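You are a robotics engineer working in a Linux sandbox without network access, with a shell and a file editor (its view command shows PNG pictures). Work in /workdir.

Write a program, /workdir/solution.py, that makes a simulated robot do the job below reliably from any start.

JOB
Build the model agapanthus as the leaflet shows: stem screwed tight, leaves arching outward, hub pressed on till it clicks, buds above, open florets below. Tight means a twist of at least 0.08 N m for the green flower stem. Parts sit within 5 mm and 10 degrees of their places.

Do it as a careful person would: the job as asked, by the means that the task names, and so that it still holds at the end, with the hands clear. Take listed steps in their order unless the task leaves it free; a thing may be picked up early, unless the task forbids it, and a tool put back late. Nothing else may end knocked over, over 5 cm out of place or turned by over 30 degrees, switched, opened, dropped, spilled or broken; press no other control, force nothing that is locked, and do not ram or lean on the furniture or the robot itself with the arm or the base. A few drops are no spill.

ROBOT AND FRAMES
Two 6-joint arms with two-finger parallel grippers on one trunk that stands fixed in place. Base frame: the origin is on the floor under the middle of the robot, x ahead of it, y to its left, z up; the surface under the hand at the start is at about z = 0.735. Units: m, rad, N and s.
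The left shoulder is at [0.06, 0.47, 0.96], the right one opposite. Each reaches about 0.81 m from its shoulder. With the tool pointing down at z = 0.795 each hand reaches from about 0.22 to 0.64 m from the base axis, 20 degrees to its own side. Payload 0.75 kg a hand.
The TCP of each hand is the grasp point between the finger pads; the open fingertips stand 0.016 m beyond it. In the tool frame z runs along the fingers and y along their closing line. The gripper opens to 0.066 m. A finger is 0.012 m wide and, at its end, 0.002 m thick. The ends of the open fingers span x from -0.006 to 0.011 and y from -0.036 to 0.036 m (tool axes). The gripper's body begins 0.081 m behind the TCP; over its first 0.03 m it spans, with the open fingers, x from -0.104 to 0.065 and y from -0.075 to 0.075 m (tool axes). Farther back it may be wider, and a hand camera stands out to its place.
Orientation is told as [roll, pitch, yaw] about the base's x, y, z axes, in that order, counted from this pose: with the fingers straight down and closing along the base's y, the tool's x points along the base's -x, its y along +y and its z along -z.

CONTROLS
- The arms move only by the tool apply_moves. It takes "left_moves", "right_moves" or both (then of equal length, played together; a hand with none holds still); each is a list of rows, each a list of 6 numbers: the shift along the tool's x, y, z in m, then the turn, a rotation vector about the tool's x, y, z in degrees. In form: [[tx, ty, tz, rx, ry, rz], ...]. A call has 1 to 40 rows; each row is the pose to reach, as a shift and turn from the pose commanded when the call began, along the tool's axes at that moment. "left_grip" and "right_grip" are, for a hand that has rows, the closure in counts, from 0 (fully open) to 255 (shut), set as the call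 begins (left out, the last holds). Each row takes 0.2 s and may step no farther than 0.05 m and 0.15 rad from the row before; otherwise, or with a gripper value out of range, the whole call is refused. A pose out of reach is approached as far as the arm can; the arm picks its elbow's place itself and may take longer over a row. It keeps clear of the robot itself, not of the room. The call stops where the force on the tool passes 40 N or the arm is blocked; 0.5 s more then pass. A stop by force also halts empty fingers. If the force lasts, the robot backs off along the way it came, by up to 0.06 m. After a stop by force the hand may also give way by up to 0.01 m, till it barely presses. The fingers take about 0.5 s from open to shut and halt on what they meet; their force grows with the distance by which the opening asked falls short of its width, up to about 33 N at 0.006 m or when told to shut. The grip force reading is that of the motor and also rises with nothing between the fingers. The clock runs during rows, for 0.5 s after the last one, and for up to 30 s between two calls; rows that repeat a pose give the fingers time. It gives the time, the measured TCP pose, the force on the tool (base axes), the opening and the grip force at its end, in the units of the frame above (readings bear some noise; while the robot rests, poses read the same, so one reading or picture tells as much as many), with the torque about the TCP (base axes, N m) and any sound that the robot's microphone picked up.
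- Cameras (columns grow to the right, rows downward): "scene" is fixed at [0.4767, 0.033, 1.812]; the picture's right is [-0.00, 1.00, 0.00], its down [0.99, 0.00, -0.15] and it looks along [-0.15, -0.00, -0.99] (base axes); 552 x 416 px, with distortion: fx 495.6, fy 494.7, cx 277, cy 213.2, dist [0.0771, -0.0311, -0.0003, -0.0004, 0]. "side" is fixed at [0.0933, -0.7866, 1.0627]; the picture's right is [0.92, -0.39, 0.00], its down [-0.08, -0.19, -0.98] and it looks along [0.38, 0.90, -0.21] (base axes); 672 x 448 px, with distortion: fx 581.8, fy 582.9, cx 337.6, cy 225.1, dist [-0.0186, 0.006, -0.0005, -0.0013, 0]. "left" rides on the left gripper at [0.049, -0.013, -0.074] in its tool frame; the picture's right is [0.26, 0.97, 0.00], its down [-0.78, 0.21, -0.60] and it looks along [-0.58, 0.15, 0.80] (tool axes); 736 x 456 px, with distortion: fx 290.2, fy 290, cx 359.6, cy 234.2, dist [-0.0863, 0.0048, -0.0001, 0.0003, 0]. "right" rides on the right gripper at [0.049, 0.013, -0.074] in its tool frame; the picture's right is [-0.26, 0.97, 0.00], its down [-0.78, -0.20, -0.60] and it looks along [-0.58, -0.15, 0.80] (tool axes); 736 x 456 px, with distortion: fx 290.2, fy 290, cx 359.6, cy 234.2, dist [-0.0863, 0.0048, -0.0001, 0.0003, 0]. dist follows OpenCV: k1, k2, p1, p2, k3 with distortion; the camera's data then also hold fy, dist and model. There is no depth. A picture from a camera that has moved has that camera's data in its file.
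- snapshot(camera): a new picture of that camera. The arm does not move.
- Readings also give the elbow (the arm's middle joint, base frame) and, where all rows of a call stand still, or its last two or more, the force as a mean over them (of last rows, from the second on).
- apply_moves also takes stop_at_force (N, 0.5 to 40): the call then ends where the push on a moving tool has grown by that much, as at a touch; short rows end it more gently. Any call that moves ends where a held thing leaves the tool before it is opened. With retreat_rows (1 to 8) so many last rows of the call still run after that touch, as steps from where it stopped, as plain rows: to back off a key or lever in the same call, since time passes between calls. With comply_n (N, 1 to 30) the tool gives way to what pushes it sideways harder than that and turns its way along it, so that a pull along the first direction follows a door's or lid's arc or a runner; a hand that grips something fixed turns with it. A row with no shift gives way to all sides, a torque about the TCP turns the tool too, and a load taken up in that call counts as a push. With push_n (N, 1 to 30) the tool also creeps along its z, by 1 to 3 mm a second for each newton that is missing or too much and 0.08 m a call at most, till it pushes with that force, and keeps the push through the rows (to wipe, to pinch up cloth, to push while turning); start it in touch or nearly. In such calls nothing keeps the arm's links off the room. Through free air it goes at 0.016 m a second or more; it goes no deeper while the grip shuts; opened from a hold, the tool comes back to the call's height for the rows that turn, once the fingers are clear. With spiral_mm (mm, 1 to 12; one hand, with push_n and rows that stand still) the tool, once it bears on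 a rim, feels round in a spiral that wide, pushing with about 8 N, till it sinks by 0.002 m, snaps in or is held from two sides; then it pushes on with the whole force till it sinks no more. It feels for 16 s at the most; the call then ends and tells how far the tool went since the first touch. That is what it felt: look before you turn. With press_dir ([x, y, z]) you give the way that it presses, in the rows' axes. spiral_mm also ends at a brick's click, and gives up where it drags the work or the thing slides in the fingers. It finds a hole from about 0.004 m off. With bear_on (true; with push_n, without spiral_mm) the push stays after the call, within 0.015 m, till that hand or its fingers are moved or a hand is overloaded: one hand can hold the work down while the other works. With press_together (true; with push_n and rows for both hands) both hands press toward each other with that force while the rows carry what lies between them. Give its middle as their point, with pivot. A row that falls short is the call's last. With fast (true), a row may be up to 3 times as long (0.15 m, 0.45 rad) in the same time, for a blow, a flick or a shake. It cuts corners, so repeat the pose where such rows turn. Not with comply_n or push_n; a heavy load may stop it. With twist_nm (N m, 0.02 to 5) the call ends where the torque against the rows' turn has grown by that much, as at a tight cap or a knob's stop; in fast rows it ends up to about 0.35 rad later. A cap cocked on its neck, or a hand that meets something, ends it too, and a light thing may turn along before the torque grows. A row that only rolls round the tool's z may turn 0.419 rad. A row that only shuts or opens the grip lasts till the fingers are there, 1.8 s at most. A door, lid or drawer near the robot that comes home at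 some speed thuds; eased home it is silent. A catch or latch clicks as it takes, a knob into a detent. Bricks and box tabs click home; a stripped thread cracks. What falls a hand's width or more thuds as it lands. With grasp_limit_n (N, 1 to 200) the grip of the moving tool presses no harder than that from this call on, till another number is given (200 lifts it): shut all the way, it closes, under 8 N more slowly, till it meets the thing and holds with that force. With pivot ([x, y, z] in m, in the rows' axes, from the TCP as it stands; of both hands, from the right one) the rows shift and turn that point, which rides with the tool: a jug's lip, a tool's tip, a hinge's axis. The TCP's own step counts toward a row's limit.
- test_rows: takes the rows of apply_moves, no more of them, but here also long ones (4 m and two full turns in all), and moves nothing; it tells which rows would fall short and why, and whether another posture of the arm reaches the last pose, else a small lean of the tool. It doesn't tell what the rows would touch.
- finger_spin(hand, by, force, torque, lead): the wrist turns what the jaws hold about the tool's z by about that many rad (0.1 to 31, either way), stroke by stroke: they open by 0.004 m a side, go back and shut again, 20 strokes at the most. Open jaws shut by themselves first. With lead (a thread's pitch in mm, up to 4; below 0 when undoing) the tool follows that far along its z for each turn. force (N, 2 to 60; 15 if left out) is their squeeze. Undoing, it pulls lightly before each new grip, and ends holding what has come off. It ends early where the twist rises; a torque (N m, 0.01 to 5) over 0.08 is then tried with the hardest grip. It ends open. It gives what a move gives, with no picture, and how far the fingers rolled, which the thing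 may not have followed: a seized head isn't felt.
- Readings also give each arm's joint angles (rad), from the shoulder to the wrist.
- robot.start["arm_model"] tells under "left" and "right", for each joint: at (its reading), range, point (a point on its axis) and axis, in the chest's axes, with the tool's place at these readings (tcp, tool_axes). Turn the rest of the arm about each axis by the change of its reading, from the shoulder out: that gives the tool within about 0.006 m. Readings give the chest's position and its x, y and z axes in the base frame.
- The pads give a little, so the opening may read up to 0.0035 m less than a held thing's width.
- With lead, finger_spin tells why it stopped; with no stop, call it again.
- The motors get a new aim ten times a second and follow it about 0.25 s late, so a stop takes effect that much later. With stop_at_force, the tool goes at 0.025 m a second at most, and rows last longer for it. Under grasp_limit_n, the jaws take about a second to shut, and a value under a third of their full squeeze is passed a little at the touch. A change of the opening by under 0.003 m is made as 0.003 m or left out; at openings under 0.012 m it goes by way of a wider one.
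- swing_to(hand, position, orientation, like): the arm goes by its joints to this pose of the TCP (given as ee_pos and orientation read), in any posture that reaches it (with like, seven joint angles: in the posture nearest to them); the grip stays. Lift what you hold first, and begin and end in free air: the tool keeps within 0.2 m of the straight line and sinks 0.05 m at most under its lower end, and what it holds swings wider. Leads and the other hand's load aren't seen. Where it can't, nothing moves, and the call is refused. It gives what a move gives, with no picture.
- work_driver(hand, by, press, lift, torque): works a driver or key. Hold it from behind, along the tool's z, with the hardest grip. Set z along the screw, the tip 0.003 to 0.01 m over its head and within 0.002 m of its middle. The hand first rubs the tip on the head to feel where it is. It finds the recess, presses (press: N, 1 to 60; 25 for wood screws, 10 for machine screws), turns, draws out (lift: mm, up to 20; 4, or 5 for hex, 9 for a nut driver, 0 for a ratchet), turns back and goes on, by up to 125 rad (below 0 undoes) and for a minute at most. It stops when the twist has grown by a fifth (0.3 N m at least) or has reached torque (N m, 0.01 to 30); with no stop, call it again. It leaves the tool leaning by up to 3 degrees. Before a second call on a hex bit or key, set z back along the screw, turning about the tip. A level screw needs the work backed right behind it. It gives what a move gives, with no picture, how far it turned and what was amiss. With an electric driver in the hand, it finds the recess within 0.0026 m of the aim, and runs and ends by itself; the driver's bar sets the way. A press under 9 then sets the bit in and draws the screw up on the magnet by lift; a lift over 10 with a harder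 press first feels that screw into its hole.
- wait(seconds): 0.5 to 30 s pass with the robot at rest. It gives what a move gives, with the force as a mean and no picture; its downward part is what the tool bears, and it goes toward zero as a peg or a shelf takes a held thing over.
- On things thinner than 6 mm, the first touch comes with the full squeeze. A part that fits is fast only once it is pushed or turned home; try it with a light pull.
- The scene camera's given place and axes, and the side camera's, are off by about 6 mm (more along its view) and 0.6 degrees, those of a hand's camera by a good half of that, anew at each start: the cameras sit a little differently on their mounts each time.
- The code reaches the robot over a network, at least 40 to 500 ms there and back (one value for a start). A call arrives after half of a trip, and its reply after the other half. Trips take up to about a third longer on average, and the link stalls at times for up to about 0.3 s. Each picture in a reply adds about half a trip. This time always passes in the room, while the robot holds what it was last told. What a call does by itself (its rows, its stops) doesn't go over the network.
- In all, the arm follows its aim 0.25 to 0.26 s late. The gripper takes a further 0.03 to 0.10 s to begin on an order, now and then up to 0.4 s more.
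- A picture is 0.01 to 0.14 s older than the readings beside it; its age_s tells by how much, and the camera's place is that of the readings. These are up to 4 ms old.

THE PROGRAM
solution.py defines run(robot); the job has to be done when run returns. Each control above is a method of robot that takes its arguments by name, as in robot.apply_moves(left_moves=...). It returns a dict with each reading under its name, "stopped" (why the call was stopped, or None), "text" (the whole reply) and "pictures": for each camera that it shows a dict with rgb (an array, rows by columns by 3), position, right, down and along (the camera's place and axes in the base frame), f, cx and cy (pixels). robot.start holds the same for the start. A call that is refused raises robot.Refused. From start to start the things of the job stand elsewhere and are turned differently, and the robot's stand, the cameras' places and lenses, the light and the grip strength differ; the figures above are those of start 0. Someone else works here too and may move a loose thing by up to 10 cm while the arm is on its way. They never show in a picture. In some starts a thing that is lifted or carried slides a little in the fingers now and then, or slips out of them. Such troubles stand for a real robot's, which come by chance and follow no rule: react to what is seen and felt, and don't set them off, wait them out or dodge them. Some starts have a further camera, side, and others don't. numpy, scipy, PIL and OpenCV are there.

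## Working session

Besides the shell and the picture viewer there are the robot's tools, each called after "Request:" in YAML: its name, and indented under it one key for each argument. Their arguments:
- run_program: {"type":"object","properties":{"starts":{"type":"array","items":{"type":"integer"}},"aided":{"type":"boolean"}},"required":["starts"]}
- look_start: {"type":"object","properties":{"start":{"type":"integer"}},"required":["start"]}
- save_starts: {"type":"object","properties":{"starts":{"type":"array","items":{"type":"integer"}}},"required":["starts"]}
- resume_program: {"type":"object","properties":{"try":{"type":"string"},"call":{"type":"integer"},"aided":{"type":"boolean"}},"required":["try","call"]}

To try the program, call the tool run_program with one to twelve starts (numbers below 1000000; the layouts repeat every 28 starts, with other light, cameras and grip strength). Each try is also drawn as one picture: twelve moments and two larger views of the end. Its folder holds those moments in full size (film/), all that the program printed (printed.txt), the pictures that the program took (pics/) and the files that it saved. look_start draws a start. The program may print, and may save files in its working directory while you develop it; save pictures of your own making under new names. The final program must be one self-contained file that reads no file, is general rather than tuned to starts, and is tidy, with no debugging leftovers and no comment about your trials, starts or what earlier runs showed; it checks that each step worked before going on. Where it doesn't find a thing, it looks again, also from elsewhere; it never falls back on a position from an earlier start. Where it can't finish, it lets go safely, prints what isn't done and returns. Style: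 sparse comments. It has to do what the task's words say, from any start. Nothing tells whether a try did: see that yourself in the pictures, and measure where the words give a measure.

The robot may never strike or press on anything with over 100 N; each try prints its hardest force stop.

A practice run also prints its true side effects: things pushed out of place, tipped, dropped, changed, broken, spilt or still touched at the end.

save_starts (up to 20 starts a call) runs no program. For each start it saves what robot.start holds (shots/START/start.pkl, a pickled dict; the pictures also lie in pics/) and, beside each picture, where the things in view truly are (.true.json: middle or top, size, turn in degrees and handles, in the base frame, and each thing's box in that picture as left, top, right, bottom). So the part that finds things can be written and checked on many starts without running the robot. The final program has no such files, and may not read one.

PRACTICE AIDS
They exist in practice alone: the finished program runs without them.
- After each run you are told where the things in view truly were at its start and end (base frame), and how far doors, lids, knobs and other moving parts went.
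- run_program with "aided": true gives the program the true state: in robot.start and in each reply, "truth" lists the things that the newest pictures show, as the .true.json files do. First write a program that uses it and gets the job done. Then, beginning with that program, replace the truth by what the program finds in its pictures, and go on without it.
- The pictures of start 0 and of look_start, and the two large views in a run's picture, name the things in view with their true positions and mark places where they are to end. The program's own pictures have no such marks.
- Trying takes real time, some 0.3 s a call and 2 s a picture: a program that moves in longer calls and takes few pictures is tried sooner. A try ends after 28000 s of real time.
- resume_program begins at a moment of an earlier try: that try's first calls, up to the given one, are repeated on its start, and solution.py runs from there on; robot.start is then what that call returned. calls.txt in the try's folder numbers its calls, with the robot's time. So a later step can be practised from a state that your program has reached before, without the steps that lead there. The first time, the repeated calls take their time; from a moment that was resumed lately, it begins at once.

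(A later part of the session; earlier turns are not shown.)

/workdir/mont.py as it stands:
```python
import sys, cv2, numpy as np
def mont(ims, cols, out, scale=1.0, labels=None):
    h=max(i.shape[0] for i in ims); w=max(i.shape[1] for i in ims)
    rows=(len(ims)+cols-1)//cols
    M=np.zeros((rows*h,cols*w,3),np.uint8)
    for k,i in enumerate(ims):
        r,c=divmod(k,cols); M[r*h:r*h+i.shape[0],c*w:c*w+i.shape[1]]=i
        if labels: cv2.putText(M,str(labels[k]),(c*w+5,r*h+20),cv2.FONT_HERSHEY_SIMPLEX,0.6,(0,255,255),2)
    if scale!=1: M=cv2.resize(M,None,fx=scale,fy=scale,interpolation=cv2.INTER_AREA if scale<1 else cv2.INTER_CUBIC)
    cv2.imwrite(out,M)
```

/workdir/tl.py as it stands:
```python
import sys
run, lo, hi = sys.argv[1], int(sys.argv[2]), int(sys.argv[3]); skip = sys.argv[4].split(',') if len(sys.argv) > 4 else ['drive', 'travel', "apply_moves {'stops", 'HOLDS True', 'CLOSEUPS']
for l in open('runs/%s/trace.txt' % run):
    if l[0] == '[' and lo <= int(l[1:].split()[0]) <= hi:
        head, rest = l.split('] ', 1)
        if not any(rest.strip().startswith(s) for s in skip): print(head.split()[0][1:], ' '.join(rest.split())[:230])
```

```bash
cd /workdir && cat src/55_survey.py
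```

```text
# ------------------------------------------------------------------ survey

KIT = {BOARD: 1, RACK: 1, PLINTH: 1, STEM: 1, LEAF: 4, BUD: 6, HUB: 1, FLORET: 5}
STANDS = (BOARD, RACK, PLINTH)
HOMES = {STEM: (RACK, RACK_PEGS), LEAF: (RACK, RACK_SLOTS), BUD: (BOARD, BOARD_HOLES)}
PARKED = np.array([-0.15, -0.35, 1.75, 0, 1.35, 0])
PARKED_WITH_LOAD = np.array([0.45, 0.2, 1.35, 0, 1.35, 0])


class Workplace:
    """What is known about the things on the table, and the looking that keeps it up to date."""

    def __init__(self, body):
        self.body, self.rig, self.arms, self.rng = body, body.rig, body.arms, body.rng
        self.things, self.lost, self.to_wall = [], [], 0.115

    def all(self, kind):
        return [thing for thing in self.things if thing.kind is kind]

    def one(self, kind):
        if not self.all(kind):
            raise Failure('the %s was not found' % kind.name)
        return self.all(kind)[0]

    def missing(self):
        return [kind for kind, count in KIT.items() if len(self.all(kind)) < count]

    def forget(self, thing):
        self.things = [other for other in self.things if other not in thing.stack]
        self.lost.append(thing)

    def add(self, found):
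        """Takes note of a thing, which may be one that was lost. The wall lies behind it."""
        thing = min((thing for thing in self.lost if thing.kind is found.kind), key=lambda t: norm(t.centre - found.centre), default=found)
        if thing is not found:
            self.lost.remove(thing)
            turn = heading(thing.T) - heading(found.T)
            thing.move(found.T @ spin(turn - wrap(turn, np.pi / 2)) if thing.kind is PLINTH else found.T)
        self.things += thing.stack
        self.to_wall = max(self.to_wall, carry(inv(self.one(BENCH).T) @ thing.T, thing.mesh.skin)[:, 0].max())

    def room(self, arm=None, without=(), more=()):
        """The obstacles; for an arm, with the other arm among them. What is unknown is given a wide berth."""
        clouds = [carry(thing.T, thing.mesh.skin) for thing in self.things if not thing.holder and thing not in without]
        if arm is not None:
            clouds.append(arm.other.cloud())
        if self.all(BENCH):
            clouds.append(carry(self.one(BENCH).T, WALL.skin + self.to_wall * EX))
        else:
            clouds.append(WALL.skin + [max(0.58, *(each.cloud()[:, 0].max() + 0.015 for each in self.arms.values())), 0, TABLE])
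        floor = TABLE
        if not (self.all(PLINTH) and self.all(RACK)):
            floor = max([TABLE + 0.17] + [cloud_of(standing(thing.stack))[:, 2].max() for thing in self.lost])
        return Room(clouds + list(more), floor)

    def park(self, arm):
        goal = PARKED_WITH_LOAD if arm.load else PARKED
        if distance(arm.q, goal) > 0.03:
            arm.travel(goal, self.room(arm))

    def go(self, arm, postures):
        """Brings an arm to the first of some postures; tells whether the other arm had to give way."""
        postures = np.atleast_2d(postures)
        if Room([arm.other.cloud()], 0).arm_clearance(arm.calibration, postures, arm.balls()).min() > 0.012:
            with suppress(Blocked):
                arm.travel(postures[0], self.room(arm))
                return False
        self.park(arm.other)
        arm.travel(postures[0], self.room(arm))
        return True

    def aim_camera(self, arm, points, distances, lowest, others, room, blockers, across=None):
        """Brings an arm's camera to where it sees some points, from another side than some other camera poses do."""
        middle = points.mean(0)
        sides = np.array([T[:3, 3] for T in others if norm(T[:3, 3] - middle) < distances[1] + 0.03] + [middle - EZ]) - middle
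        q, cameras = viewpoints(arm.calibration, middle, distances, self.rng, 3000, lowest)
        sight = carry(inv(arm.calibration.camera(arm.q)), middle)
        if abs(sight[0]) < 0.4 * sight[2] and abs(sight[1] / sight[2] + 0.3) < 0.2:
            q, cameras = np.r_[q, [arm.q]], np.r_[cameras, [arm.calibration.camera(arm.q)]]
        rays, way = cameras[:, :3, 3] - middle, distance(q, arm.q)
        costs = 6 * norm(rays, axis=1) + 2 * ramp(angle(rays[:, None], sides).min(1), 0.8, 0) + 0.5 * way + 0.2 * (way > 0)
        if across is not None:
            costs += 0.8 / (0.25 + np.abs(unit(rays) @ across))
        ranking, some = np.argsort(costs + 9 * (arm.calibration.tool(q)[:, 2, 3] < TABLE + 0.08) * bool(self.missing())), []
        for batch in np.array_split(ranking, 1 + len(ranking) // 100):
            if len(some) < 50 and len(batch):
                some += list(batch[room.arm_clearance(arm.calibration, q[batch], hand_balls(OPEN)) > 0.022])
        if not some:
            raise Blocked('the %s hand finds no place to look from' % arm.hand)
        backdrop = standing(thing for thing in self.things if thing.kind in (STEM, LEAF, BUD, FLORET))
        unclear = [4 * hidden(eye, points, blockers + hand_meshes(tool, OPEN)[:2]).mean() + hidden(eye, 2 * points - eye, backdrop).mean()
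                   for eye, tool in zip(cameras[some, :3, 3], arm.calibration.tool(q[some]))]
        goal = q[some[np.argmin(costs[some] + unclear)]]
        if distance(goal, arm.q) > 0:
            self.go(arm, goal)
        arm.grip(OPEN)

    def peek(self, arm, target, distances, lowest, others=()):
        """A picture of the target, or none if it can't be had."""
        points = target + grid((-0.015, 0.015), (-0.015, 0.015), (0.01,))
        try:
            self.aim_camera(arm, points, distances, lowest, others, self.room(arm), standing(self.things) + arm.other.meshes(arm.other.q))
        except Blocked:
            return []
        return self.body.look(arm.hand)

    def close_ups(self, target, count, earlier=(), distances=(0.2, 0.32), lowest=0.45):
        views = []
        for arm in sorted(self.arms.values(), key=lambda arm: norm(shoulder(arm.hand) - target)):
            for _ in range(0 if arm.load else count - len(views)):
                views += self.peek(arm, target, distances, lowest, [view.T for view in (*earlier, *views)])
        return views

    def tour(self, arm, targets, distances, count, lowest):
        """Pictures of the targets from postures that differ widely."""
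        room = self.room(arm)
        q, _ = viewpoints(arm.calibration, targets, distances, self.rng, 4000, lowest)
        q = q[(np.abs(q[:, 3]) < 1.7) & (np.abs(q[:, 5]) < 2.3)][:300]
        q = q[room.arm_clearance(arm.calibration, q, arm.balls()) >= HORIZON - 1e-3]
        stops, views = list(q[spread_out(q * [3, 3, 3, 1, 2, 0.7], count)]) if len(q) else [], []
        while stops:
            with suppress(Failure):
                arm.travel(stops.pop(np.argmin(distance(np.array(stops), arm.q))), room)
                views += self.body.look(arm.hand)
        return views

    def calibrate(self):
        """Learns the arms' errors from pictures of the leaflet and the table; returns those pictures."""
        views, untied = [], set(HANDS)
        for arm in self.arms.values():
            self.park(arm)
        for _ in range(3):
            for hand, arm in self.arms.items():
                tour = self.tour(arm, [0.62, 0.05, TABLE + 0.1], (0.24, 0.45), 8, 0.3)
                if hand in untied and len(tour) > 4 and fit_mount(self.rig, hand, tour):
                    untied.remove(hand)
                views += tour
                for x, y in ((0.45, 0.08), (0.58, 0.4), (0.35, 0.38)):
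                    views += self.peek(arm, np.array([x, 0.07 - SIDE[hand] * y, TABLE]), (0.28, 0.36), 0.8, [arm.calibration.camera(arm.q)])
                self.park(arm)
            for view in views:
                view.refresh()
            landmarks = Landmarks(views)
            fitting = landmarks.adjust(self.rig)
            if all(sum(n >= 25 for n, view in zip(fitting, views) if view.name == hand) >= 6 for hand in HANDS):
                bench = find_bench(landmarks.points)
                if bench and not untied:
                    self.rig.keep()
                    self.things.append(bench)
                    return views
        raise Failure('the arms could not be calibrated')

    def confirm(self, thing, views, least, spread=LOOSE, reaches=(10, 5, 3, 2)):
        """Whether the views show a thing about where it was; if so, its pose is brought up to date."""
        before = thing.T
        if settle(self.rig, thing, views, self.things, STANDING if thing.kind in STANDS else spread, reaches) > least:
            return True
        thing.move(before)
        return False

    def search(self, views):
        """Adds whatever is missing and shows in the views."""
        for ghost in [Thing(thing.kind, thing.T) for thing in self.lost]:
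            if self.confirm(ghost, views, 0.6) and plausible(ghost, self.things):
                self.add(ghost)
        for kind in STANDS:
            if kind in self.missing() and (stand := find_stand(self.rig, kind, views, self.things)):
                self.add(stand)
        if not self.all(PLINTH):
            return
        for kind, (home, places) in HOMES.items():
            if kind in self.missing() and self.all(home):
                for part in find_at(self.rig, kind, self.one(home).T @ places, views, self.things)[:KIT[kind] - len(self.all(kind))]:
                    self.add(part)
        for kind in (FLORET, BUD, HUB, STEM, LEAF):
            while kind in self.missing() and (part := find_part(self.rig, kind, views, self.things, self.rng)):
                self.add(part)

    def leads(self, views):
        """Places worth a closer look: odd patches of colour, where things went missing, and what the views leave out."""
        colours = Colours(views, self.things)
        for hue in dict.fromkeys(kind.hue for kind in self.missing() if kind not in STANDS and self.all(PLINTH)):
            yield from itertools.islice(colours.seeds(hue), 3)
        for thing in self.lost:
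            yield np.r_[thing.centre[:2], TABLE + 0.01]
        spots = grid(np.arange(-0.34, 0.1, 0.02), np.arange(-0.47, 0.48, 0.02), (0.012,))
        spots = carry(self.one(BENCH).T, spots[(spots[:, 0] < -0.01) | (np.abs(spots[:, 1]) > 0.22)])
        stands = standing(thing for thing in self.things if thing.kind in STANDS)
        spots[hidden(np.array([0.45, 0, 9]), spots, stands), 2] += 0.035
        seen = sum(view.at(view.free, view.project(spots)) * ~hidden(view.T[:3, 3], spots, standing(self.things))
                   * (norm(spots - view.T[:3, 3], axis=1) < 0.42) for view in views)
        blind = spots[seen <= seen.min() + 1]
        yield from blind[np.argsort(-cKDTree(blind).query_ball_point(blind, 0.09, return_length=True))]

    def hunt(self, views):
        """Looks from ever new places for what is missing."""
        visited = [np.zeros(3)]
        self.search(views)
        while self.missing() and len(visited) < 14:
            visited.append(next((lead for lead in self.leads(views) if norm(visited - lead, axis=1).min() > 0.05), visited[-1]))
            distances = (0.32, 0.45) if set(STANDS) & set(self.missing()) else (0.2, 0.32)
            views = views + self.close_ups(visited[-1], 2, views, distances)
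            self.search(views)

    def review(self, doubted=()):
        """Looks again at everything around things that are lost or in doubt, and then for what is missing."""
        for arm in self.arms.values():
            with suppress(Blocked):
                self.park(arm)
        views, spots = self.body.look(*self.body.fixed), []
        for thing in [*doubted, *self.lost]:
            if all(norm(thing.centre[:2] - spot) > 0.1 for spot in spots):
                spots.append(thing.centre[:2])
                views += self.close_ups(np.r_[spots[-1], TABLE + 0.03], 3, distances=(0.3, 0.42), lowest=0.65)
        riders = [rider for thing in self.things for rider in thing.riders]
        for thing in self.things[1:]:
            if not thing.holder and thing not in riders and any(norm(thing.centre[:2] - spot) < 0.15 for spot in spots):
                if not self.confirm(thing, views, 0.5):
                    self.forget(thing)
        self.hunt(views)

    def survey(self):
        views = self.calibrate() + self.body.look(*self.body.fixed)
        fit(self.rig, {self.one(BENCH): STANDING * [1, 1, 0.05, 0.3, 3, 1]}, views[::-2], [], (24, 12, 6, 4))
        self.things += filter(None, (find_stand(self.rig, kind, views, self.things) for kind in STANDS))
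        fit(self.rig, dict.fromkeys(self.things[1:], STANDING), views, self.things, (4, 2), learn=True)
        self.rig.keep()
        for view in views:
            view.refresh()
        self.hunt(views)
```

```bash
cd /workdir && python tl.py 040_start46 740 815 | cut -c1-220 | head -120
```

```text
740 measure [0.67] bud [52.5 0.2 50.1] z[-0.78 0. -0.62] yaw 70 in left
740 INSERT bud left 0.1
743 measure [0.85] hub [350.2 90.4 909.5] z[-0. -0. 1.] yaw 163
746 measure [0.89] bud [52.6 0.3 49.8] z[-0.77 0. -0.64] yaw 70 in left
746 measure [0.89 0.83] bud [52.6 0.3 49.8] z[-0.77 0. -0.64] yaw 70 in left hub [350.3 90.4 909.4] z[-0. -0. 1.] yaw 163
746 sight aside 1.5 over mouth 19.3 turn 1.1
752 measure [0.87 0.85] bud [52.5 0.4 50. ] z[-0.77 -0. -0.64] yaw 70 in left hub [350.4 90.4 909.3] z[-0. -0. 1.] yaw 163
752 sight aside 0.9 over mouth 7.6 turn 0.3
758 measure [0.8 0.83] bud [52.5 0.4 50. ] z[-0.77 -0. -0.64] yaw 70 in left hub [350.5 90.5 909.4] z[-0. -0. 1.] yaw 163
758 sight aside 0.3 over mouth 1.5 turn 0.1
761 measure [0.69 0.84] bud [52.6 0.3 49.9] z[-0.77 0. -0.64] yaw 70 in left hub [350.3 90.4 909.5] z[-0. -0. 1.] yaw 164
761 sight aside 0.6 over mouth -4.7 turn 0.1
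764 measure [0.7 0.87] bud [52.5 0.3 50.1] z[-0.77 0. -0.64] yaw 70 in left hub [350.6 90.7 909.6] z[-0. -0. 1.] yaw 164
764 sight aside 0.7 over mouth -10.2 turn 0.2
767 measure [0.67 0.88] bud [52.4 0.2 50. ] z[-0.77 0. -0.64] yaw 70 in left hub [350.5 90.6 909.6] z[-0. -0. 1.] yaw 164
767 sight aside 0.7 over mouth -12.7 turn 0.1
771 confirm True 0.79 bud [350.4 83.7 948.9] z[ 0.03 -0.62 0.79] yaw -88
771 POINT bud11_771
771 TAKE bud [378.8 446.6 738.8] z[-0. 0. 1.] yaw -0 left 5 0.0
774 measure [0.57] bud [379. 446.8 738.8] z[-0.01 0. 1. ] yaw -0
779 measure [0.43] bud [379.3 446.9 738.8] z[-0.01 -0. 1. ] yaw -0
779 measure [0.36] bud [379.3 447.6 738.8] z[-0.01 0. 1. ] yaw -0
780 PRINT Setback: the bud is not where it should be
780 POINT recover_780
792 confirm True 0.96 bud board [448.7 349.4 735. ] z[ 0. -0. 1.] yaw -0
792 confirm True 0.75 bud [378.6 446.7 738.4] z[-0. 0. 1.] yaw -0
792 confirm True 0.59 bud [448.3 381.6 738.3] z[-0. -0. 1.] yaw -0
792 confirm True 0.75 floret [324.5 421.5 736. ] z[-0.27 0.93 0.26] yaw -138
800 measure [0.96] plinth [349.7 90.3 735.1] z[0. 0. 1.] yaw 20
800 confirm True 0.96 stem [349.9 90.7 775.2] z[ 0. -0. 1.] yaw 20
800 confirm True 0.97 leaf [379.6 101. 759.8] z[0.06 0.02 1. ] yaw 20
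800 confirm True 0.97 leaf [339.2 120.3 760. ] z[-0.02 0.06 1. ] yaw 110
800 confirm True 0.94 leaf [320. 79.8 760. ] z[-0.06 -0.01 1. ] yaw -160
800 confirm True 0.96 leaf [360.5 60.7 759.9] z[ 0.03 -0.06 1. ] yaw -70
800 confirm True 0.9 hub [350.4 90.7 909.9] z[-0.01 -0. 1. ] yaw 163
800 confirm True 0.87 bud [349.7 90.2 950.7] z[0.1 0.05 0.99] yaw 163
800 confirm True 0.83 bud [350. 84. 949.3] z[ 0.03 -0.62 0.78] yaw -88
800 confirm True 0.87 bud [356.7 88.7 949. ] z[ 0.54 -0.23 0.81] yaw -16
800 confirm True 0.8 bud [353.8 95.9 949.2] z[0.29 0.53 0.79] yaw 55
800 POINT bud11_800
800 TAKE bud [378.6 446.7 738.4] z[-0. 0. 1.] yaw -0 left 5 0.0
803 measure [0.62] bud [378.9 446.5 738.3] z[0. 0. 1.] yaw -0
807 measure [0.4] bud [379.1 446.7 738.3] z[-0. 0. 1.] yaw -0
807 measure [0.36] bud [379. 446.7 738.3] z[-0. 0. 1.] yaw -0
808 PRINT Setback: the bud is not where it should be
808 POINT recover_808
```

```bash
cd /workdir && python fits.py 040_start46:774,779,803,807 2>&1 | tail; cat fits.py | head -40
```

```text
# fits.py RUN:calls|slice ... -> overlays of the last fit at or before each call
import sys, glob, cv2, numpy as np
from mont import mont
ims, labels = [], []
for a in sys.argv[1:]:
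    run, calls = a.split(':', 1); fs = sorted(glob.glob('runs/%s/f/*.jpg' % run)); N = lambda f: int(f.split('/')[-1][:4])
    fs = eval('fs[%s]' % calls) if ':' in calls else [[f for f in fs if N(f) <= n][-1] for n in eval('[%s]' % calls)]
    for f in fs:
        im = cv2.imread(f)
        for k in range(im.shape[1] // 480): ims.append(im[:, 480 * k:480 * k + 480]); labels.append('%s %d' % (run[9:], N(f)))
mont(ims, min(len(ims), 4), 'v/a.png', 1 if len(ims) < 4 else 0.75, labels)
```

View /workdir/v/a.png

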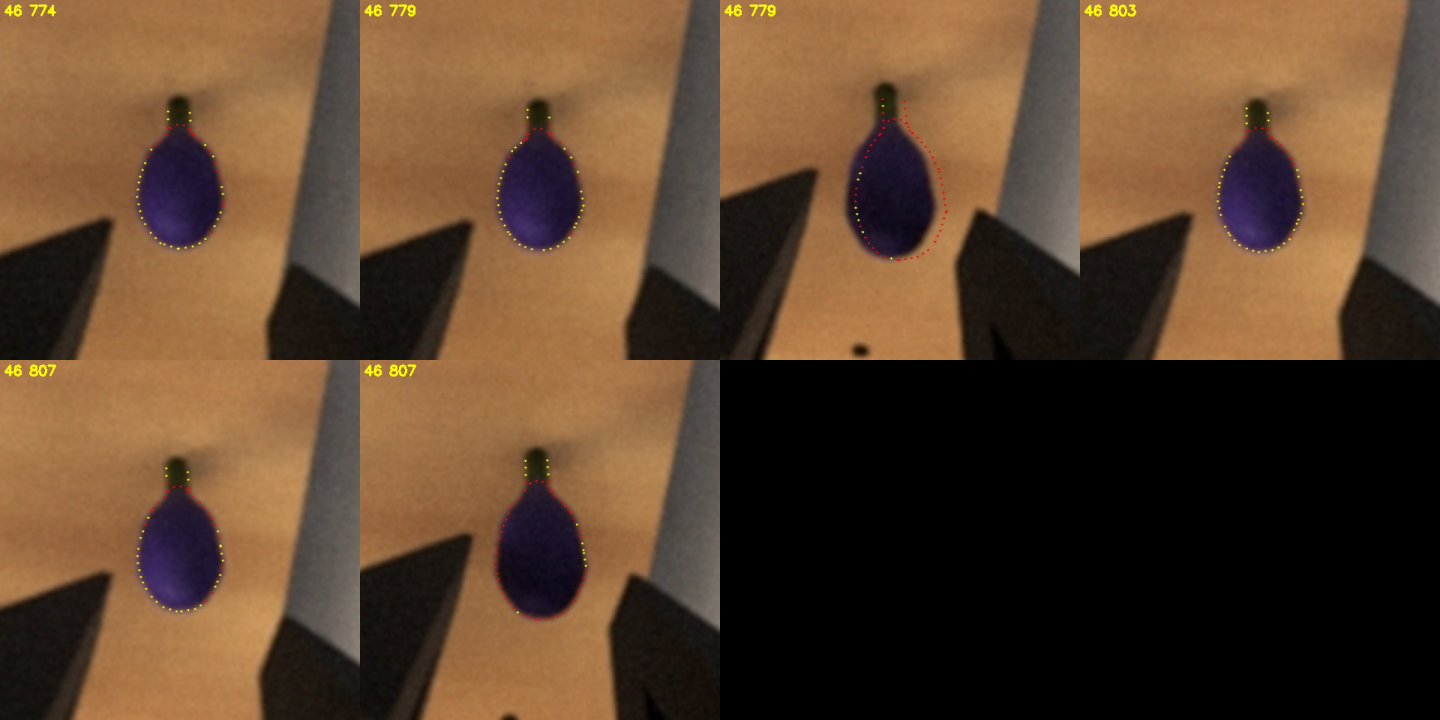

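```bash
cd /workdir && cat src/35_fit.py && python tl.py 040_start46 815 1120 confirm | cut -c1-200 | head -90
```

```text
# ------------------------------------------------- fitting shapes to edges

def hidden(eye, X, blockers):
    """Which points X lie behind one of the (mesh, pose) pairs as seen from the eye."""
    covered = np.zeros(len(X), bool)
    for mesh, T in blockers:
        rays, origin = (X - eye) @ T[:3, :3], carry(inv(T), eye)
        middle, length = mesh.middle - origin, norm(rays, axis=1)
        nearest = rays * np.clip(rays @ middle / length ** 2, 0, 1)[:, None]
        test = np.nonzero(~covered & (norm(nearest - middle, axis=1) < mesh.radius))[0]
        if not len(test):
            continue
        corners = mesh.triangles - origin
        planes = np.cross(corners, np.roll(corners, -1, 1))
        volume = np.sum(planes[:, 0] * corners[:, 2], 1)
        planes, volume = planes[volume < 0].astype(np.float32), volume[volume < 0].astype(np.float32)
        short = (rays[test] * (1 - 0.001 / length[test, None])).astype(np.float32)
        a, b, c = (short @ planes[:, k].T for k in range(3))
        covered[test] = ((a <= 0) & (b <= 0) & (c <= 0) & (a + b + c < volume)).any(1)
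    return covered


class Outline:
    """Samples on the edges of a thing that a view should show, and the edges found across them."""

    def __init__(self, thing, view, blockers, rivals, reach):
        self.thing, self.view = thing, view
        mesh, T = thing.mesh, thing.seen_in(view)
        eye = carry(inv(T), view.T[:3, 3])
        facing = np.sum(mesh.normals * (eye - mesh.ends[:, :1]), 2) > 0
        rim = facing[:, 0] != facing[:, 1]
        edge = np.nonzero(rim | (mesh.sharp & facing[:, 0] & (reach <= 3)))[0]
        length = angle(mesh.ends[edge, 0] - eye, mesh.ends[edge, 1] - eye) * view.focal[0] + 1e-9
        total = np.cumsum(length)
        marks = np.arange(0.5, length.sum(), max(2.5, length.sum() / 700))
        k = np.searchsorted(total, marks)
        edge, share = edge[k], ((total[k] - marks) / length[k])[:, None]
        X = mesh.ends[edge, 0] * share + mesh.ends[edge, 1] * (1 - share)
        along = unit(mesh.ends[edge, 1] - mesh.ends[edge, 0])
        out = unit(np.cross(along, X - eye))
        out *= np.where(np.sum(out * mesh.normals[edge].sum(1), 1) < 0, -1, 1)[:, None]
        uv = view.project(carry(T, X))
        across = unit(view.project(carry(T, X + 1e-4 * along)) - uv)[:, ::-1] * [1, -1]
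        across *= np.where(np.sum(across * (view.project(carry(T, X + 1e-4 * out)) - uv), 1) < 0, -1, 1)[:, None]
        keep = np.nonzero(((uv > 4) & (uv < view.size - 5)).all(1))[0]
        keep = keep[~hidden(view.T[:3, 3], carry(T, (X + 1.5e-4 * out)[keep]), blockers)]
        self.X, self.uv, self.across = X[keep], uv[keep], across[keep]
        self.tones, self.rim = mesh.tones[edge[keep]], rim[edge[keep]]
        beside = self.X + 2.0 * out[keep] * norm(self.X - eye, axis=1, keepdims=True) / view.focal[0]
        self.border = self.rim & ~hidden(view.T[:3, 3], carry(T, eye + 4 * (beside - eye)), [(mesh, T)])
        self.weight = self.offset = self.strength = np.zeros(len(keep))
        if len(keep) >= 4:
            self.search(reach, rivals)

    def search(self, reach, rivals):
        """Looks for the edges. `rivals` holds, by hue, masks of the other things that might be mistaken for this one."""
        steps = np.arange(-reach - 3, reach + 4)
        line = self.uv[:, None] + steps[:, None] * self.across[:, None]
        aside = 0.8 * self.across[:, None, ::-1] * [1, -1]
        image = self.view.rgb.astype(np.float32)
        colour = sum(cv2.remap(image, (line + k * aside).astype(np.float32), None, cv2.INTER_CUBIC,
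                               borderMode=cv2.BORDER_REPLICATE) for k in (-1, 0, 1)) / 3
        change = colour[:, 2:] - colour[:, :-2]
        slope = norm(change, axis=2)
        before, here, after = slope[:, 1:-3], slope[:, 2:-2], slope[:, 3:-1]
        peak = (here > before) & (here >= after)
        place = steps[3:-3] + np.where(peak, 0.5 * (before - after) / np.minimum(before - 2 * here + after, -1e-6), 0)
        like, rival = np.zeros((2, *colour.shape[:2]))
        for tone in set(self.tones):
            some = self.tones == tone
            like[some] = 1.0 if tone == 'hole' else tint(colour[some], tone)
            rival[some] = self.view.at(rivals[tone], line[some]) if tone in rivals else 0
        inner, outer = np.maximum(like[:, 1:-5], like[:, 2:-4]), np.minimum(like[:, 5:-1], like[:, 6:])
        vivid = (self.border & np.isin(self.tones, (*HUES, 'wood', 'black')))[:, None]
        contrast = here / (0.12 * colour[:, 3:-3].mean(2) + 7)
        score = peak * ramp(contrast, 0.3, 2.0) ** 0.7 * inner * (1 - 0.7 * vivid * np.abs(outer - rival[:, :-6]))
        dark = np.isin(self.tones, ('hole', 'black')) & self.rim
        score[dark] *= change[dark, 2:-2].sum(2) > 0
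        shifts = grid(*[np.arange(-reach, reach + 1)] * 2) if reach > 3 else np.zeros((1, 2))
        shifts = shifts[norm(shifts, axis=1) <= reach]
        soft = ndimage.grey_dilation(score, structure=np.array([[-0.3, 0, -0.3]]))
        self.border &= ~rival[:, reach:reach + 6].any(1)
        sure = np.where(self.border | dark, 1.0, 0.4)
        rows = np.arange(len(score))
        votes = sure @ soft[rows[:, None], np.rint(self.across @ shifts.T).astype(int) + reach]
        common = self.across @ shifts[np.argmax(votes * (1 - 0.15 * norm(shifts, axis=1) / reach))]
        best = np.argmax(score / (1 + ((place - common[:, None]) / (0.8 + 0.25 * reach)) ** 2), 1)
        self.offset, self.strength = place[rows, best], score[rows, best]
        self.weight = self.strength * sure

    def misses(self):
        X = carry(self.thing.seen_in(self.view), self.X)
        return X, np.sum((self.view.project(X) - self.uv) * self.across, 1) - self.offset

    def tally(self):
        """How many samples of the outer contour lie on an edge, and how many there are."""
        counted = self.border | (self.tones == 'hole') & self.rim
        return np.sum(counted & (self.strength > 0.12) & (np.abs(self.misses()[1]) < 1.3)), counted.sum()


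def fit(rig, spreads, views, others, reaches=(10, 5, 3, 2), learn=False, guides=()):
    """Moves things, and slightly the cameras, till their outlines lie on the pictures' edges.

    `spreads` maps each thing to how far it may be from its present pose. `guides` ride on those things and help
    where these are out of sight. Returns each thing's outlines.
    """
    things = list(spreads)
    holders = [thing.holder for thing in things if thing.holder]
    stations = list(dict.fromkeys(view.stations[name] for view in views for name in [view.name] + holders))
    column = {item: 6 * k + np.arange(6) for k, item in enumerate(stations + things)}
    carrier = {part: thing for thing in things for part in thing.stack if part is thing or part in guides}
    before = {thing: thing.T for thing in things}
    present = dict.fromkeys(things + list(others))
    rivals = {(view, thing): {hue: view.silhouettes([(t.mesh, t.seen_in(view)) for t in present if t is not thing], hue)
                              for hue in thing.kind.mesh.probes} for view in views for thing in carrier}
    for reach in reaches:
        outlines = []
        for view in views:
            blockers = [(t.mesh, t.seen_in(view)) for t in present]
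            blockers += [(mesh, station.T @ T) for mesh, station, T in view.robot]
            outlines += [Outline(thing, view, blockers, rivals[view, thing], reach) for thing in carrier]
        for scale in (0.6, 0.35, 0.25):
            H, g = np.zeros((6 * len(column),) * 2), np.zeros(6 * len(column))
            for line in outlines:
                view, thing = line.view, carrier[line.thing]
                X, miss = line.misses()
                uv = view.project(X)
                pull = np.stack([np.sum((view.project(X + 1e-5 * e) - uv) * line.across, 1) for e in np.eye(3)], 1) / 1e-5

                def about(T, R=np.eye(3)):
                    return np.c_[np.cross(X - T[:3, 3], pull) @ R, pull @ R]

                J, at = [-about(view.T), about(thing.seen_in(view))], [column[view.station], column[thing]]
                if thing.holder:
                    hand = view.stations[thing.holder]
                    J[1:] = about(thing.seen_in(view), hand.tool[:3, :3]), about(hand.T)
                    at.append(column[hand])
                J, at = np.concatenate(J, 1), np.concatenate(at)
                weight = line.weight * (1 if line.thing is thing else 0.03) / (1 + (miss / (0.2 + scale * reach)) ** 2) ** 1.5
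                np.add.at(H, np.ix_(at, at), J.T @ (J * weight[:, None]))
                np.add.at(g, at, J.T @ (miss * weight))
            for thing in things:
                at, weight = column[thing], np.asarray(spreads[thing], float) ** -2
                H[at, at] += weight
                g[at] += weight * twist_to(before[thing], thing.T)
                if thing.kind.round:
                    H[np.ix_(at[:3], at[:3])] += 1e6 * np.outer(thing.T[:3, 2], thing.T[:3, 2])
            change = rig.step(stations, H, g, learn)
            for thing in things:
                thing.move(nudged(thing.T, change[column[thing]]), things)
    return {thing: [line for line in outlines if line.thing is thing] for thing in things}


def agreement(outlines):
    found, expected = np.sum([line.tally() for line in outlines], 0)
    return found / (expected + 6)
817 travel left [ 0.35 0.38 1.42 -0.15 1.75 1.43]
819 travel left [-0.05 0.56 1.05 -0.06 1.83 2.57]
821 travel left [ 0.23 0.6 1.34 0.85 1.77 -0.23]
823 travel left [ 1.28 0.15 1.5 -0.36 1.47 0.04]
825 travel right [ 0.66 0.22 1.86 1.13 0.8 -1.27]
827 travel right [ 1.57 0.26 2.18 -2.17 0.92 -2.2 ]
828 measure [0.96] plinth [350. 90.1 735.1] z[0. 0. 1.] yaw 20
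828 CLOSEUPS [0.35 0.09 0.833] []
828 HOLDS True stem [ 0.1 -0.3 0.2]
828 CLOSEUPS [0.395 0.106 0.812] []
828 HOLDS True leaf [ 0.5 -0. 3.4]
828 CLOSEUPS [0.334 0.135 0.812] []
828 HOLDS True leaf [0.2 0.2 3.5]
828 CLOSEUPS [0.305 0.075 0.812] []
828 HOLDS True leaf [ 0.5 -0. 3.5]
828 CLOSEUPS [0.366 0.045 0.812] []
828 HOLDS True leaf [ 0.4 -0. 3.5]
828 CLOSEUPS [0.35 0.09 0.941] []
828 HOLDS True hub [0.4 0.7 0.4]
828 CLOSEUPS [0.355 0.093 1.005] []
828 HOLDS True bud [ 0.9 -0.2 7.2]
828 CLOSEUPS [0.352 0.05 0.992] []
828 HOLDS True bud [ 0.8 -0.1 6.6]
828 CLOSEUPS [0.386 0.076 0.994] []
828 HOLDS True bud [ 0.6 -0.2 5.5]
828 CLOSEUPS [0.37 0.125 0.993] []
828 HOLDS True bud [ 0.8 -0.2 6.6]
828 POINT bud11_828
828 TAKE bud [378. 446.8 738.5] z[ 0. -0. 1.] yaw -0 left 5 0.0
830 travel left [ 0.07 0.14 2.16 -0. 0.84 -0.04]
831 measure [0.6] bud [378.4 446.7 738.5] z[0.01 0. 1. ] yaw -0
832 drive 4 [-2.8 0.3 0.6] [ 1.1 -0.1 1.5] 0.0228
833 drive 1 [-2.4 0.1 -1.2] [ 2.8 -0.3 -0.2] 0.0228
834 drive 2 [-0.4 0.4 -0.6] [-2. -0.9 -0.8] 0.0228
835 drive 1 [-0.8 0.3 -0.2] [-2. 0.8 -2. ] 0.0228
836 measure [0.4] bud [378.6 446.8 738.5] z[0. 0. 1.] yaw -0
836 measure [0.33] bud [379. 446.8 738.5] z[-0. 0. 1.] yaw -0
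837 drive 7 [-1.5 0.4 -0.9] [ 0. 0.6 -3.3] 0.0228
837 PRINT Setback: the bud is not where it should be
837 POINT recover_837
839 travel left [-0.15 -0.35 1.75 0. 1.35 0. ]
841 travel right [-0.15 -0.35 1.75 0. 1.35 0. ]
843 CLOSEUPS [0.379 0.447 0.765] []
844 travel left [-0. -0.28 2.11 0.09 1.2 -0.11]
847 travel left [0.02 0.25 1.53 0.06 1.5 2.11]
849 travel left [-0.48 0.37 1.58 0.29 1.5 -1.51]
851 travel left [0.13 0.47 1.79 1.09 1.67 0.06]
853 travel left [ 1.21 -0.29 2.14 -0.45 0.69 1.49]
855 travel right [ 0.78 0.11 2.02 1.25 0.62 -1.97]
857 travel right [ 0.94 0.43 1. 0.16 1.35 -2.08]
858 measure [0.96] plinth [349.9 90.3 735.1] z[0. 0. 1.] yaw 20
858 CLOSEUPS [0.35 0.09 0.833] []
858 HOLDS True stem [ 0. -0.2 0.1]
858 CLOSEUPS [0.395 0.107 0.812] []
858 HOLDS True leaf [0.4 0.2 3.4]
858 CLOSEUPS [0.334 0.135 0.812] []
858 HOLDS True leaf [0.3 0.1 3.4]
858 CLOSEUPS [0.305 0.075 0.812] []
858 HOLDS True leaf [0.4 0.2 3.7]
858 CLOSEUPS [0.366 0.045 0.812] []
858 HOLDS True leaf [0.4 0.2 3.5]
858 CLOSEUPS [0.35 0.091 0.941] []
858 HOLDS True hub [0.2 0.8 0.1]
858 CLOSEUPS [0.356 0.093 1.006] []
858 HOLDS True bud [ 0.8 -0.3 6.5]
858 CLOSEUPS [0.352 0.05 0.992] []
858 HOLDS True bud [ 0.6 -0. 6.4]
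858 CLOSEUPS [0.387 0.076 0.994] []
858 HOLDS True bud [ 0.5 -0.3 5.4]
858 CLOSEUPS [0.37 0.125 0.993] []
858 HOLDS True bud [ 0.6 -0.2 6.4]
858 POINT bud11_858
858 TAKE bud [378.1 446.7 738.1] z[ 0.01 -0. 1. ] yaw -0 left 5 0.0
860 travel left [ 0.07 0.15 2.16 -0. 0.84 -0.04]
861 measure [0.62] bud [378.5 446.6 738.1] z[0.01 0. 1. ] yaw -0
862 drive 5 [-1.8 0.9 -0.4] [1.1 0.2 2.2] 0.0232
863 drive 1 [-0.5 -1.6 -0.4] [ 0.6 -0.2 -0.2] 0.0232
864 drive 1 [-1.6 0. -0.3] [-0.4 0.2 -2.3] 0.0232
865 drive 1 [-0.1 0.4 -0.3] [ 0.2 0.4 -0.5] 0.0232
866 measure [0.36] bud [378.7 446.7 738.1] z[0. 0. 1.] yaw -0
866 measure [0.28] bud [378.8 447.2 738.1] z[0. 0. 1.] yaw -0
867 drive 8 [-2.1 -0. -1. ] [ 0.3 -0.1 -2.8] 0.0232
867 PRINT Setback: the bud is not where it should be
867 POINT recover_867
869 travel left [-0.15 -0.35 1.75 0. 1.35 0. ]
870 travel right [-0.15 -0.35 1.75 0. 1.35 0. ]
872 CLOSEUPS [0.379 0.447 0.765] []
873 travel left [-0.18 -0.15 2.01 0.39 1.36 -0.25]
876 travel left [-0.34 0.44 1.42 0.18 1.62 -1.63]
878 travel left [ 0.31 0.51 1.24 -0.31 1.68 -1.91]
```

```bash
cd /workdir && cat src/30_views.py
```

```text
# ------------------------------------------------- pictures and calibration

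class Station:
    """Where a camera stood: its expected pose and the small deviation that pictures have shown."""

    def __init__(self, spread, expected=None, calibration=None, q=None):
        self.spread = np.repeat(spread, 3)
        self.expected, self.calibration, self.q = expected, calibration, q
        self.deviation = np.zeros(6)
        self.refresh()

    def refresh(self):
        if self.calibration is not None:
            self.expected = self.calibration.camera(self.q)
        self.T = nudged(self.expected, self.deviation)

    @property
    def tool(self):
        return self.T @ inv(self.calibration.mount)


def ramp(x, low, high):
    return np.clip((x - low) / (high - low), 0, 1)


def tint(rgb, name):
    """How well colours fit a kind of material, from 0 to 1."""
    r, g, b = (rgb[..., k].astype(np.float32) for k in range(3))
    if name == 'green':
        return ramp((2 * g - r - b) / (g + 12), 0.14, 0.36) * ramp((g - b) / (g + 12), 0.05, 0.2)
    if name in ('blue', 'purple'):
        depth = ramp((g + 1) / (b + 2), *((0.42, 0.52) if name == 'blue' else (0.62, 0.5)))
        return ramp((b - g) / (b + 12), 0.1, 0.24) * ramp((b - r) / (b + 12), 0.06, 0.2) * depth
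    if name == 'wood':
        return ramp((r - b) / (r + 12), 0.22, 0.36) * ramp((r - g) / (r + 12), 0.0, 0.08)
    if name == 'edge':
        return np.tanh(8 * np.hypot(*np.gradient(np.log(r + g + b + 30))))
    high, low = np.maximum(np.maximum(r, g), b), np.minimum(np.minimum(r, g), b)
    grey = ramp((high - low) / (high + 25), 0.36, 0.24)
    return grey * ramp(high, 110, 60) if name == 'black' else grey


class View:
    def __init__(self, picture, name, stations, openings):
        self.name, self.stations, self.openings = name, stations, openings
        self.station = stations[name]
        self.rgb = np.ascontiguousarray(picture['rgb'], np.uint8)
        self.focal = np.array([picture['f'], picture.get('fy', picture['f'])], float)
        self.centre = np.array([picture['cx'], picture['cy']], float)
        self.dist = np.array(picture.get('dist', np.zeros(5)), float)
        self.size = np.array(self.rgb.shape[1::-1])
        self.limit = 1.03 * norm(self.normalised(grid((0, 1), (0, 1)) * self.size), axis=1).max()
        self.maps = {}

    @property
    def T(self):
        return self.station.T

    def refresh(self):
        """Follows a change of the calibration."""
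        for station in self.stations.values():
            station.refresh()
        for cached in ('robot', 'free'):
            vars(self).pop(cached, None)

    def normalised(self, uv):
        K = np.array([[self.focal[0], 0, self.centre[0]], [0, self.focal[1], self.centre[1]], [0, 0, 1]])
        uv = np.asarray(uv, float).reshape(-1, 1, 2)
        return cv2.undistortPointsIter(uv, K, self.dist, None, None, (3, 30, 1e-6))[:, 0]

    def rays(self, uv):
        xy = self.normalised(uv)
        return unit(np.c_[xy, np.ones(len(xy))]) @ self.T[:3, :3].T

    def pixels(self, local):
        xy = local[..., :2] / np.maximum(local[..., 2:], 1e-3)
        r2 = np.minimum((xy * xy).sum(-1, keepdims=True), self.limit ** 2)
        k1, k2, p1, p2, k3 = self.dist
        slant = np.array([p2, p1])
        gain = 1 + r2 * (k1 + r2 * (k2 + r2 * k3)) + 2 * np.clip(xy, -2, 2) @ slant[:, None]
        return (xy * gain + r2 * slant) * self.focal + self.centre

    def project(self, X):
        return self.pixels((X - self.T[:3, 3]) @ self.T[:3, :3])

    def map(self, name):
        if name not in self.maps:
            self.maps[name] = (255 * tint(cv2.GaussianBlur(self.rgb, (3, 3), 0.6), name)).astype(np.uint8)
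        return self.maps[name]

    def at(self, image, uv):
        """Values of an image at the pixels uv; 0 outside."""
        ij = np.rint(np.clip(uv, -1, self.size)).astype(int)
        inside = ((ij >= 0) & (ij < self.size)).all(-1)
        ij *= inside[..., None]
        return image[ij[..., 1], ij[..., 0]] * inside

    def shade(self, clouds, margin=2):
        """A mask of the pixels that the convex hulls of the clouds of points cover."""
        mask = np.zeros(self.rgb.shape[:2], np.uint8)
        for cloud in clouds:
            local = carry(inv(self.T), cloud)
            uv = np.clip(self.pixels(local[local[:, 2] > 0.004]), -5000, 5000)
            if len(uv) > 2:
                cv2.fillConvexPoly(mask, cv2.convexHull(np.rint(uv).astype(np.int32)), 1)
        return cv2.dilate(mask, np.ones((2 * margin + 1,) * 2))

    def silhouettes(self, meshes, tone):
        """A mask of the pixels that the bodies of about a tone cover."""
        mask = np.zeros(self.rgb.shape[:2], np.uint8)
        for mesh, T in meshes:
            for corners, faces, _ in (body for body in mesh.bodies if body[2] in (BLUES if tone in BLUES else [tone])):
                local = carry(inv(self.T) @ T, corners)
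                front = faces[(np.linalg.det(local[faces]) < 0) & (local[faces, 2] > 0.004).all(1)]
                cv2.fillPoly(mask, np.rint(np.clip(self.pixels(local), -5000, 5000)).astype(np.int32)[front], 1)
        return mask

    @cached_property
    def robot(self):
        """The parts of the robot that may be in the way."""
        parts = []
        for hand in HANDS:
            station = self.stations[hand]
            meshes = arm_meshes(hand, station.q + station.calibration.zeros, station.tool, self.openings[hand])
            parts += [(mesh, station, inv(station.T) @ T) for mesh, T in meshes[:2 if hand == self.name else None]]
        return parts

    @cached_property
    def free(self):
        return 1 - self.shade([carry(station.T @ T, mesh.skin) for mesh, station, T in self.robot])


class Rig:
    """The calibrations of both arms, and how well they are known."""

    def __init__(self, mounts):
        self.arms = {hand: Calibration(hand, mounts[hand]) for hand in HANDS}
        self.mean = np.zeros(36)
        self.certainty = np.diag(np.tile(Calibration.SPREAD, 2) ** -2.0)

    def step(self, stations, H, g, learn):
        """One Gauss-Newton step for normal equations over the stations' twists and further unknowns."""
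        n = 6 * len(stations)
        G = np.c_[np.zeros((len(g), 36 * learn)), np.eye(len(g))]
        for k, hand in enumerate(HANDS if learn else ()):
            own = [i for i, s in enumerate(stations) if s.calibration is self.arms[hand]]
            if own:
                for i, slopes in zip(own, self.arms[hand].camera_slopes(np.array([stations[i].q for i in own]))):
                    G[6 * i:6 * i + 6, 18 * k:18 * k + 18] = slopes
        H, g = G.T @ H @ G, G.T @ g
        at = 36 * learn + np.arange(n)
        weights = np.concatenate([s.spread for s in stations]) ** -2.0
        H[at, at] += weights
        g[at] += weights * np.concatenate([s.deviation for s in stations])
        errors = np.concatenate([self.arms[hand].errors for hand in HANDS])
        if learn:
            H[:36, :36] += self.certainty
            g[:36] += self.certainty @ (errors - self.mean)
        self.covariance = np.linalg.inv(H)
        change = -self.covariance @ g
        if learn:
            for hand, new in zip(HANDS, (errors + change[:36]).reshape(2, 18)):
                self.arms[hand].set(new)
        for station, more in zip(stations, change[at].reshape(-1, 6)):
            station.deviation = station.deviation + more
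            station.refresh()
        return G @ change

    def keep(self):
        self.mean = np.concatenate([self.arms[hand].errors for hand in HANDS])
        self.certainty = np.linalg.inv(self.covariance[:36, :36])


class Landmarks:
    """Features matched between pictures of the room; adjusting to them calibrates the arms."""

    def __init__(self, views):
        self.views = views
        sift = cv2.SIFT_create(nfeatures=1500, contrastThreshold=0.015, enable_precise_upscale=True)
        spots, marks = [], []
        for view in views:
            grey = cv2.cvtColor(view.rgb, cv2.COLOR_RGB2GRAY)
            keys, mark = sift.detectAndCompute(grey, cv2.erode(view.free, np.ones((11, 11))))
            small = [i for i, key in enumerate(keys) if key.size < 12]
            spots.append(view.normalised([keys[i].pt for i in small]) if small else np.zeros((0, 2)))
            marks.append(np.sqrt(mark[small] / mark[small].sum(1, keepdims=True)) if small else np.zeros((0, 128)))
        first = np.cumsum([0] + [len(s) for s in spots])
        self.xy = np.concatenate(spots)
        self.view = np.repeat(np.arange(len(views)), np.diff(first))
        pairs, planar = [np.zeros((0, 2), int)], [np.zeros(0, bool)]
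        for i, j in itertools.combinations(range(len(views)), 2):
            if min(len(marks[i]), len(marks[j])) < 10:
                continue
            like = marks[i] @ marks[j].T
            best, top = like.argmax(1), np.partition(like, -2, axis=1)[:, -2:]
            a = np.nonzero((like.argmax(0)[best] == np.arange(len(best))) & (1 - top[:, 1] < 0.7 * (1 - top[:, 0])))[0]
            flat = np.zeros(len(a), bool)
            if len(a) >= 12:
                inliers = cv2.findHomography(spots[i][a], spots[j][best[a]], cv2.RANSAC, 0.004)[1]
                if inliers is not None and inliers.sum() >= 11:
                    flat = inliers[:, 0] > 0
            pairs.append(np.c_[first[i] + a, first[j] + best[a]])
            planar.append(flat)
        self.pairs, self.planar = np.concatenate(pairs), np.concatenate(planar)

    def tracks(self, pairs, tolerance):
        """Chains matches that fit the present poses; returns their features, point numbers and points."""
        T = np.array([view.T for view in self.views])[self.view]
        eye, ray = T[:, :3, 3], unit(np.einsum('nij,nj->ni', T[:, :3, :3], np.c_[self.xy, np.ones(len(T))]))
        a, b = pairs.T
        a, b = pairs[np.abs(np.sum(np.cross(ray[a], ray[b]) * unit(eye[a] - eye[b]), 1)) < tolerance].T
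        label = connected_components(sparse.coo_matrix((np.ones(len(a)), (a, b)), (len(T), len(T))), False)[1]
        seen = np.unique(np.r_[a, b])
        for slack in (8, 3, 1.5, 1.5):
            point = np.unique(label[seen], return_inverse=True)[1]
            across = np.eye(3) - ray[seen, :, None] * ray[seen, None, :]
            A, c = np.zeros((len(seen), 3, 3)) + 1e-9 * np.eye(3), np.zeros((len(seen), 3, 1))
            np.add.at(A, point, across)
            np.add.at(c, point, across @ eye[seen, :, None])
            X = np.linalg.solve(A, c)[..., 0]
            good = (np.linalg.eigvalsh(A)[point, 0] > 0.02) & (np.bincount(point)[point] >= 3)
            good &= angle(X[point] - eye[seen], ray[seen]) < slack * tolerance
            seen, point = seen[good], point[good]
        kept, point = np.unique(point, return_inverse=True)
        return seen, point, X[kept]

    def adjust(self, rig):
        """Bundle adjustment; returns how many features fit in each view."""
        n, fitting = len(self.views), np.zeros(len(self.views), int)
        stations = [view.station for view in self.views]
        for pairs, tolerance, scales in ((self.pairs[self.planar], 0.3, (40, 20, 10, 5, 3, 2, 1, 1)),
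                                         (self.pairs, 0.02, (3, 2, 1, 0.7)), (self.pairs, 0.006, (1, 0.6, 0.5, 0.5))):
            seen, point, X = self.tracks(pairs, tolerance)
            if len(X) < 20:
                break
            view = self.view[seen]
            focal = np.array([v.focal[0] for v in self.views])[view, None]
            for scale in scales:
                T = np.array([s.T for s in stations])[view]
                arm = X[point] - T[:, :3, 3]
                local = np.einsum('nji,nj->ni', T[:, :3, :3], arm)
                depth = np.maximum(local[:, 2:], 0.03)
                miss = (local[:, :2] / depth - self.xy[seen]) * focal
                B = np.concatenate([np.broadcast_to(np.eye(2), (len(T), 2, 2)), -(local[:, :2] / depth)[..., None]], 2)
                weight = 2.5 / np.hypot(1, norm(miss, axis=1) / scale)[:, None, None]
                B = (focal / depth)[..., None] * B @ flipped(T[:, :3, :3]) * weight
                A, r = np.concatenate([B @ skew(arm), -B], 2), miss[..., None] * weight
                U, V = np.zeros((n, n, 6, 6)), np.zeros((len(X), 3, 3)) + 100 * np.eye(3)
                W, ga, gb = np.zeros((len(X), n, 6, 3)), np.zeros((n, 6, 1)), np.zeros((len(X), 3, 1))
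                for total, where, part in ((U, (view, view), flipped(A) @ A), (V, point, flipped(B) @ B),
                                           (W, (point, view), flipped(A) @ B), (ga, view, flipped(A) @ r),
                                           (gb, point, flipped(B) @ r)):
                    np.add.at(total, where, part)
                W, V = W.reshape(len(X), 6 * n, 3), np.linalg.inv(V)
                H = U.transpose(0, 2, 1, 3).reshape(6 * n, 6 * n) - np.tensordot(W @ V, W, ((0, 2), (0, 2)))
                change = rig.step(stations, H, ga.ravel() - (W @ V @ gb).sum(0)[:, 0], True)
                X = X - (V @ (gb + flipped(W) @ change[:, None]))[..., 0]
            fitting = np.bincount(view[norm(miss, axis=1) < 1], minlength=n)
            self.points = X
        return fitting
```

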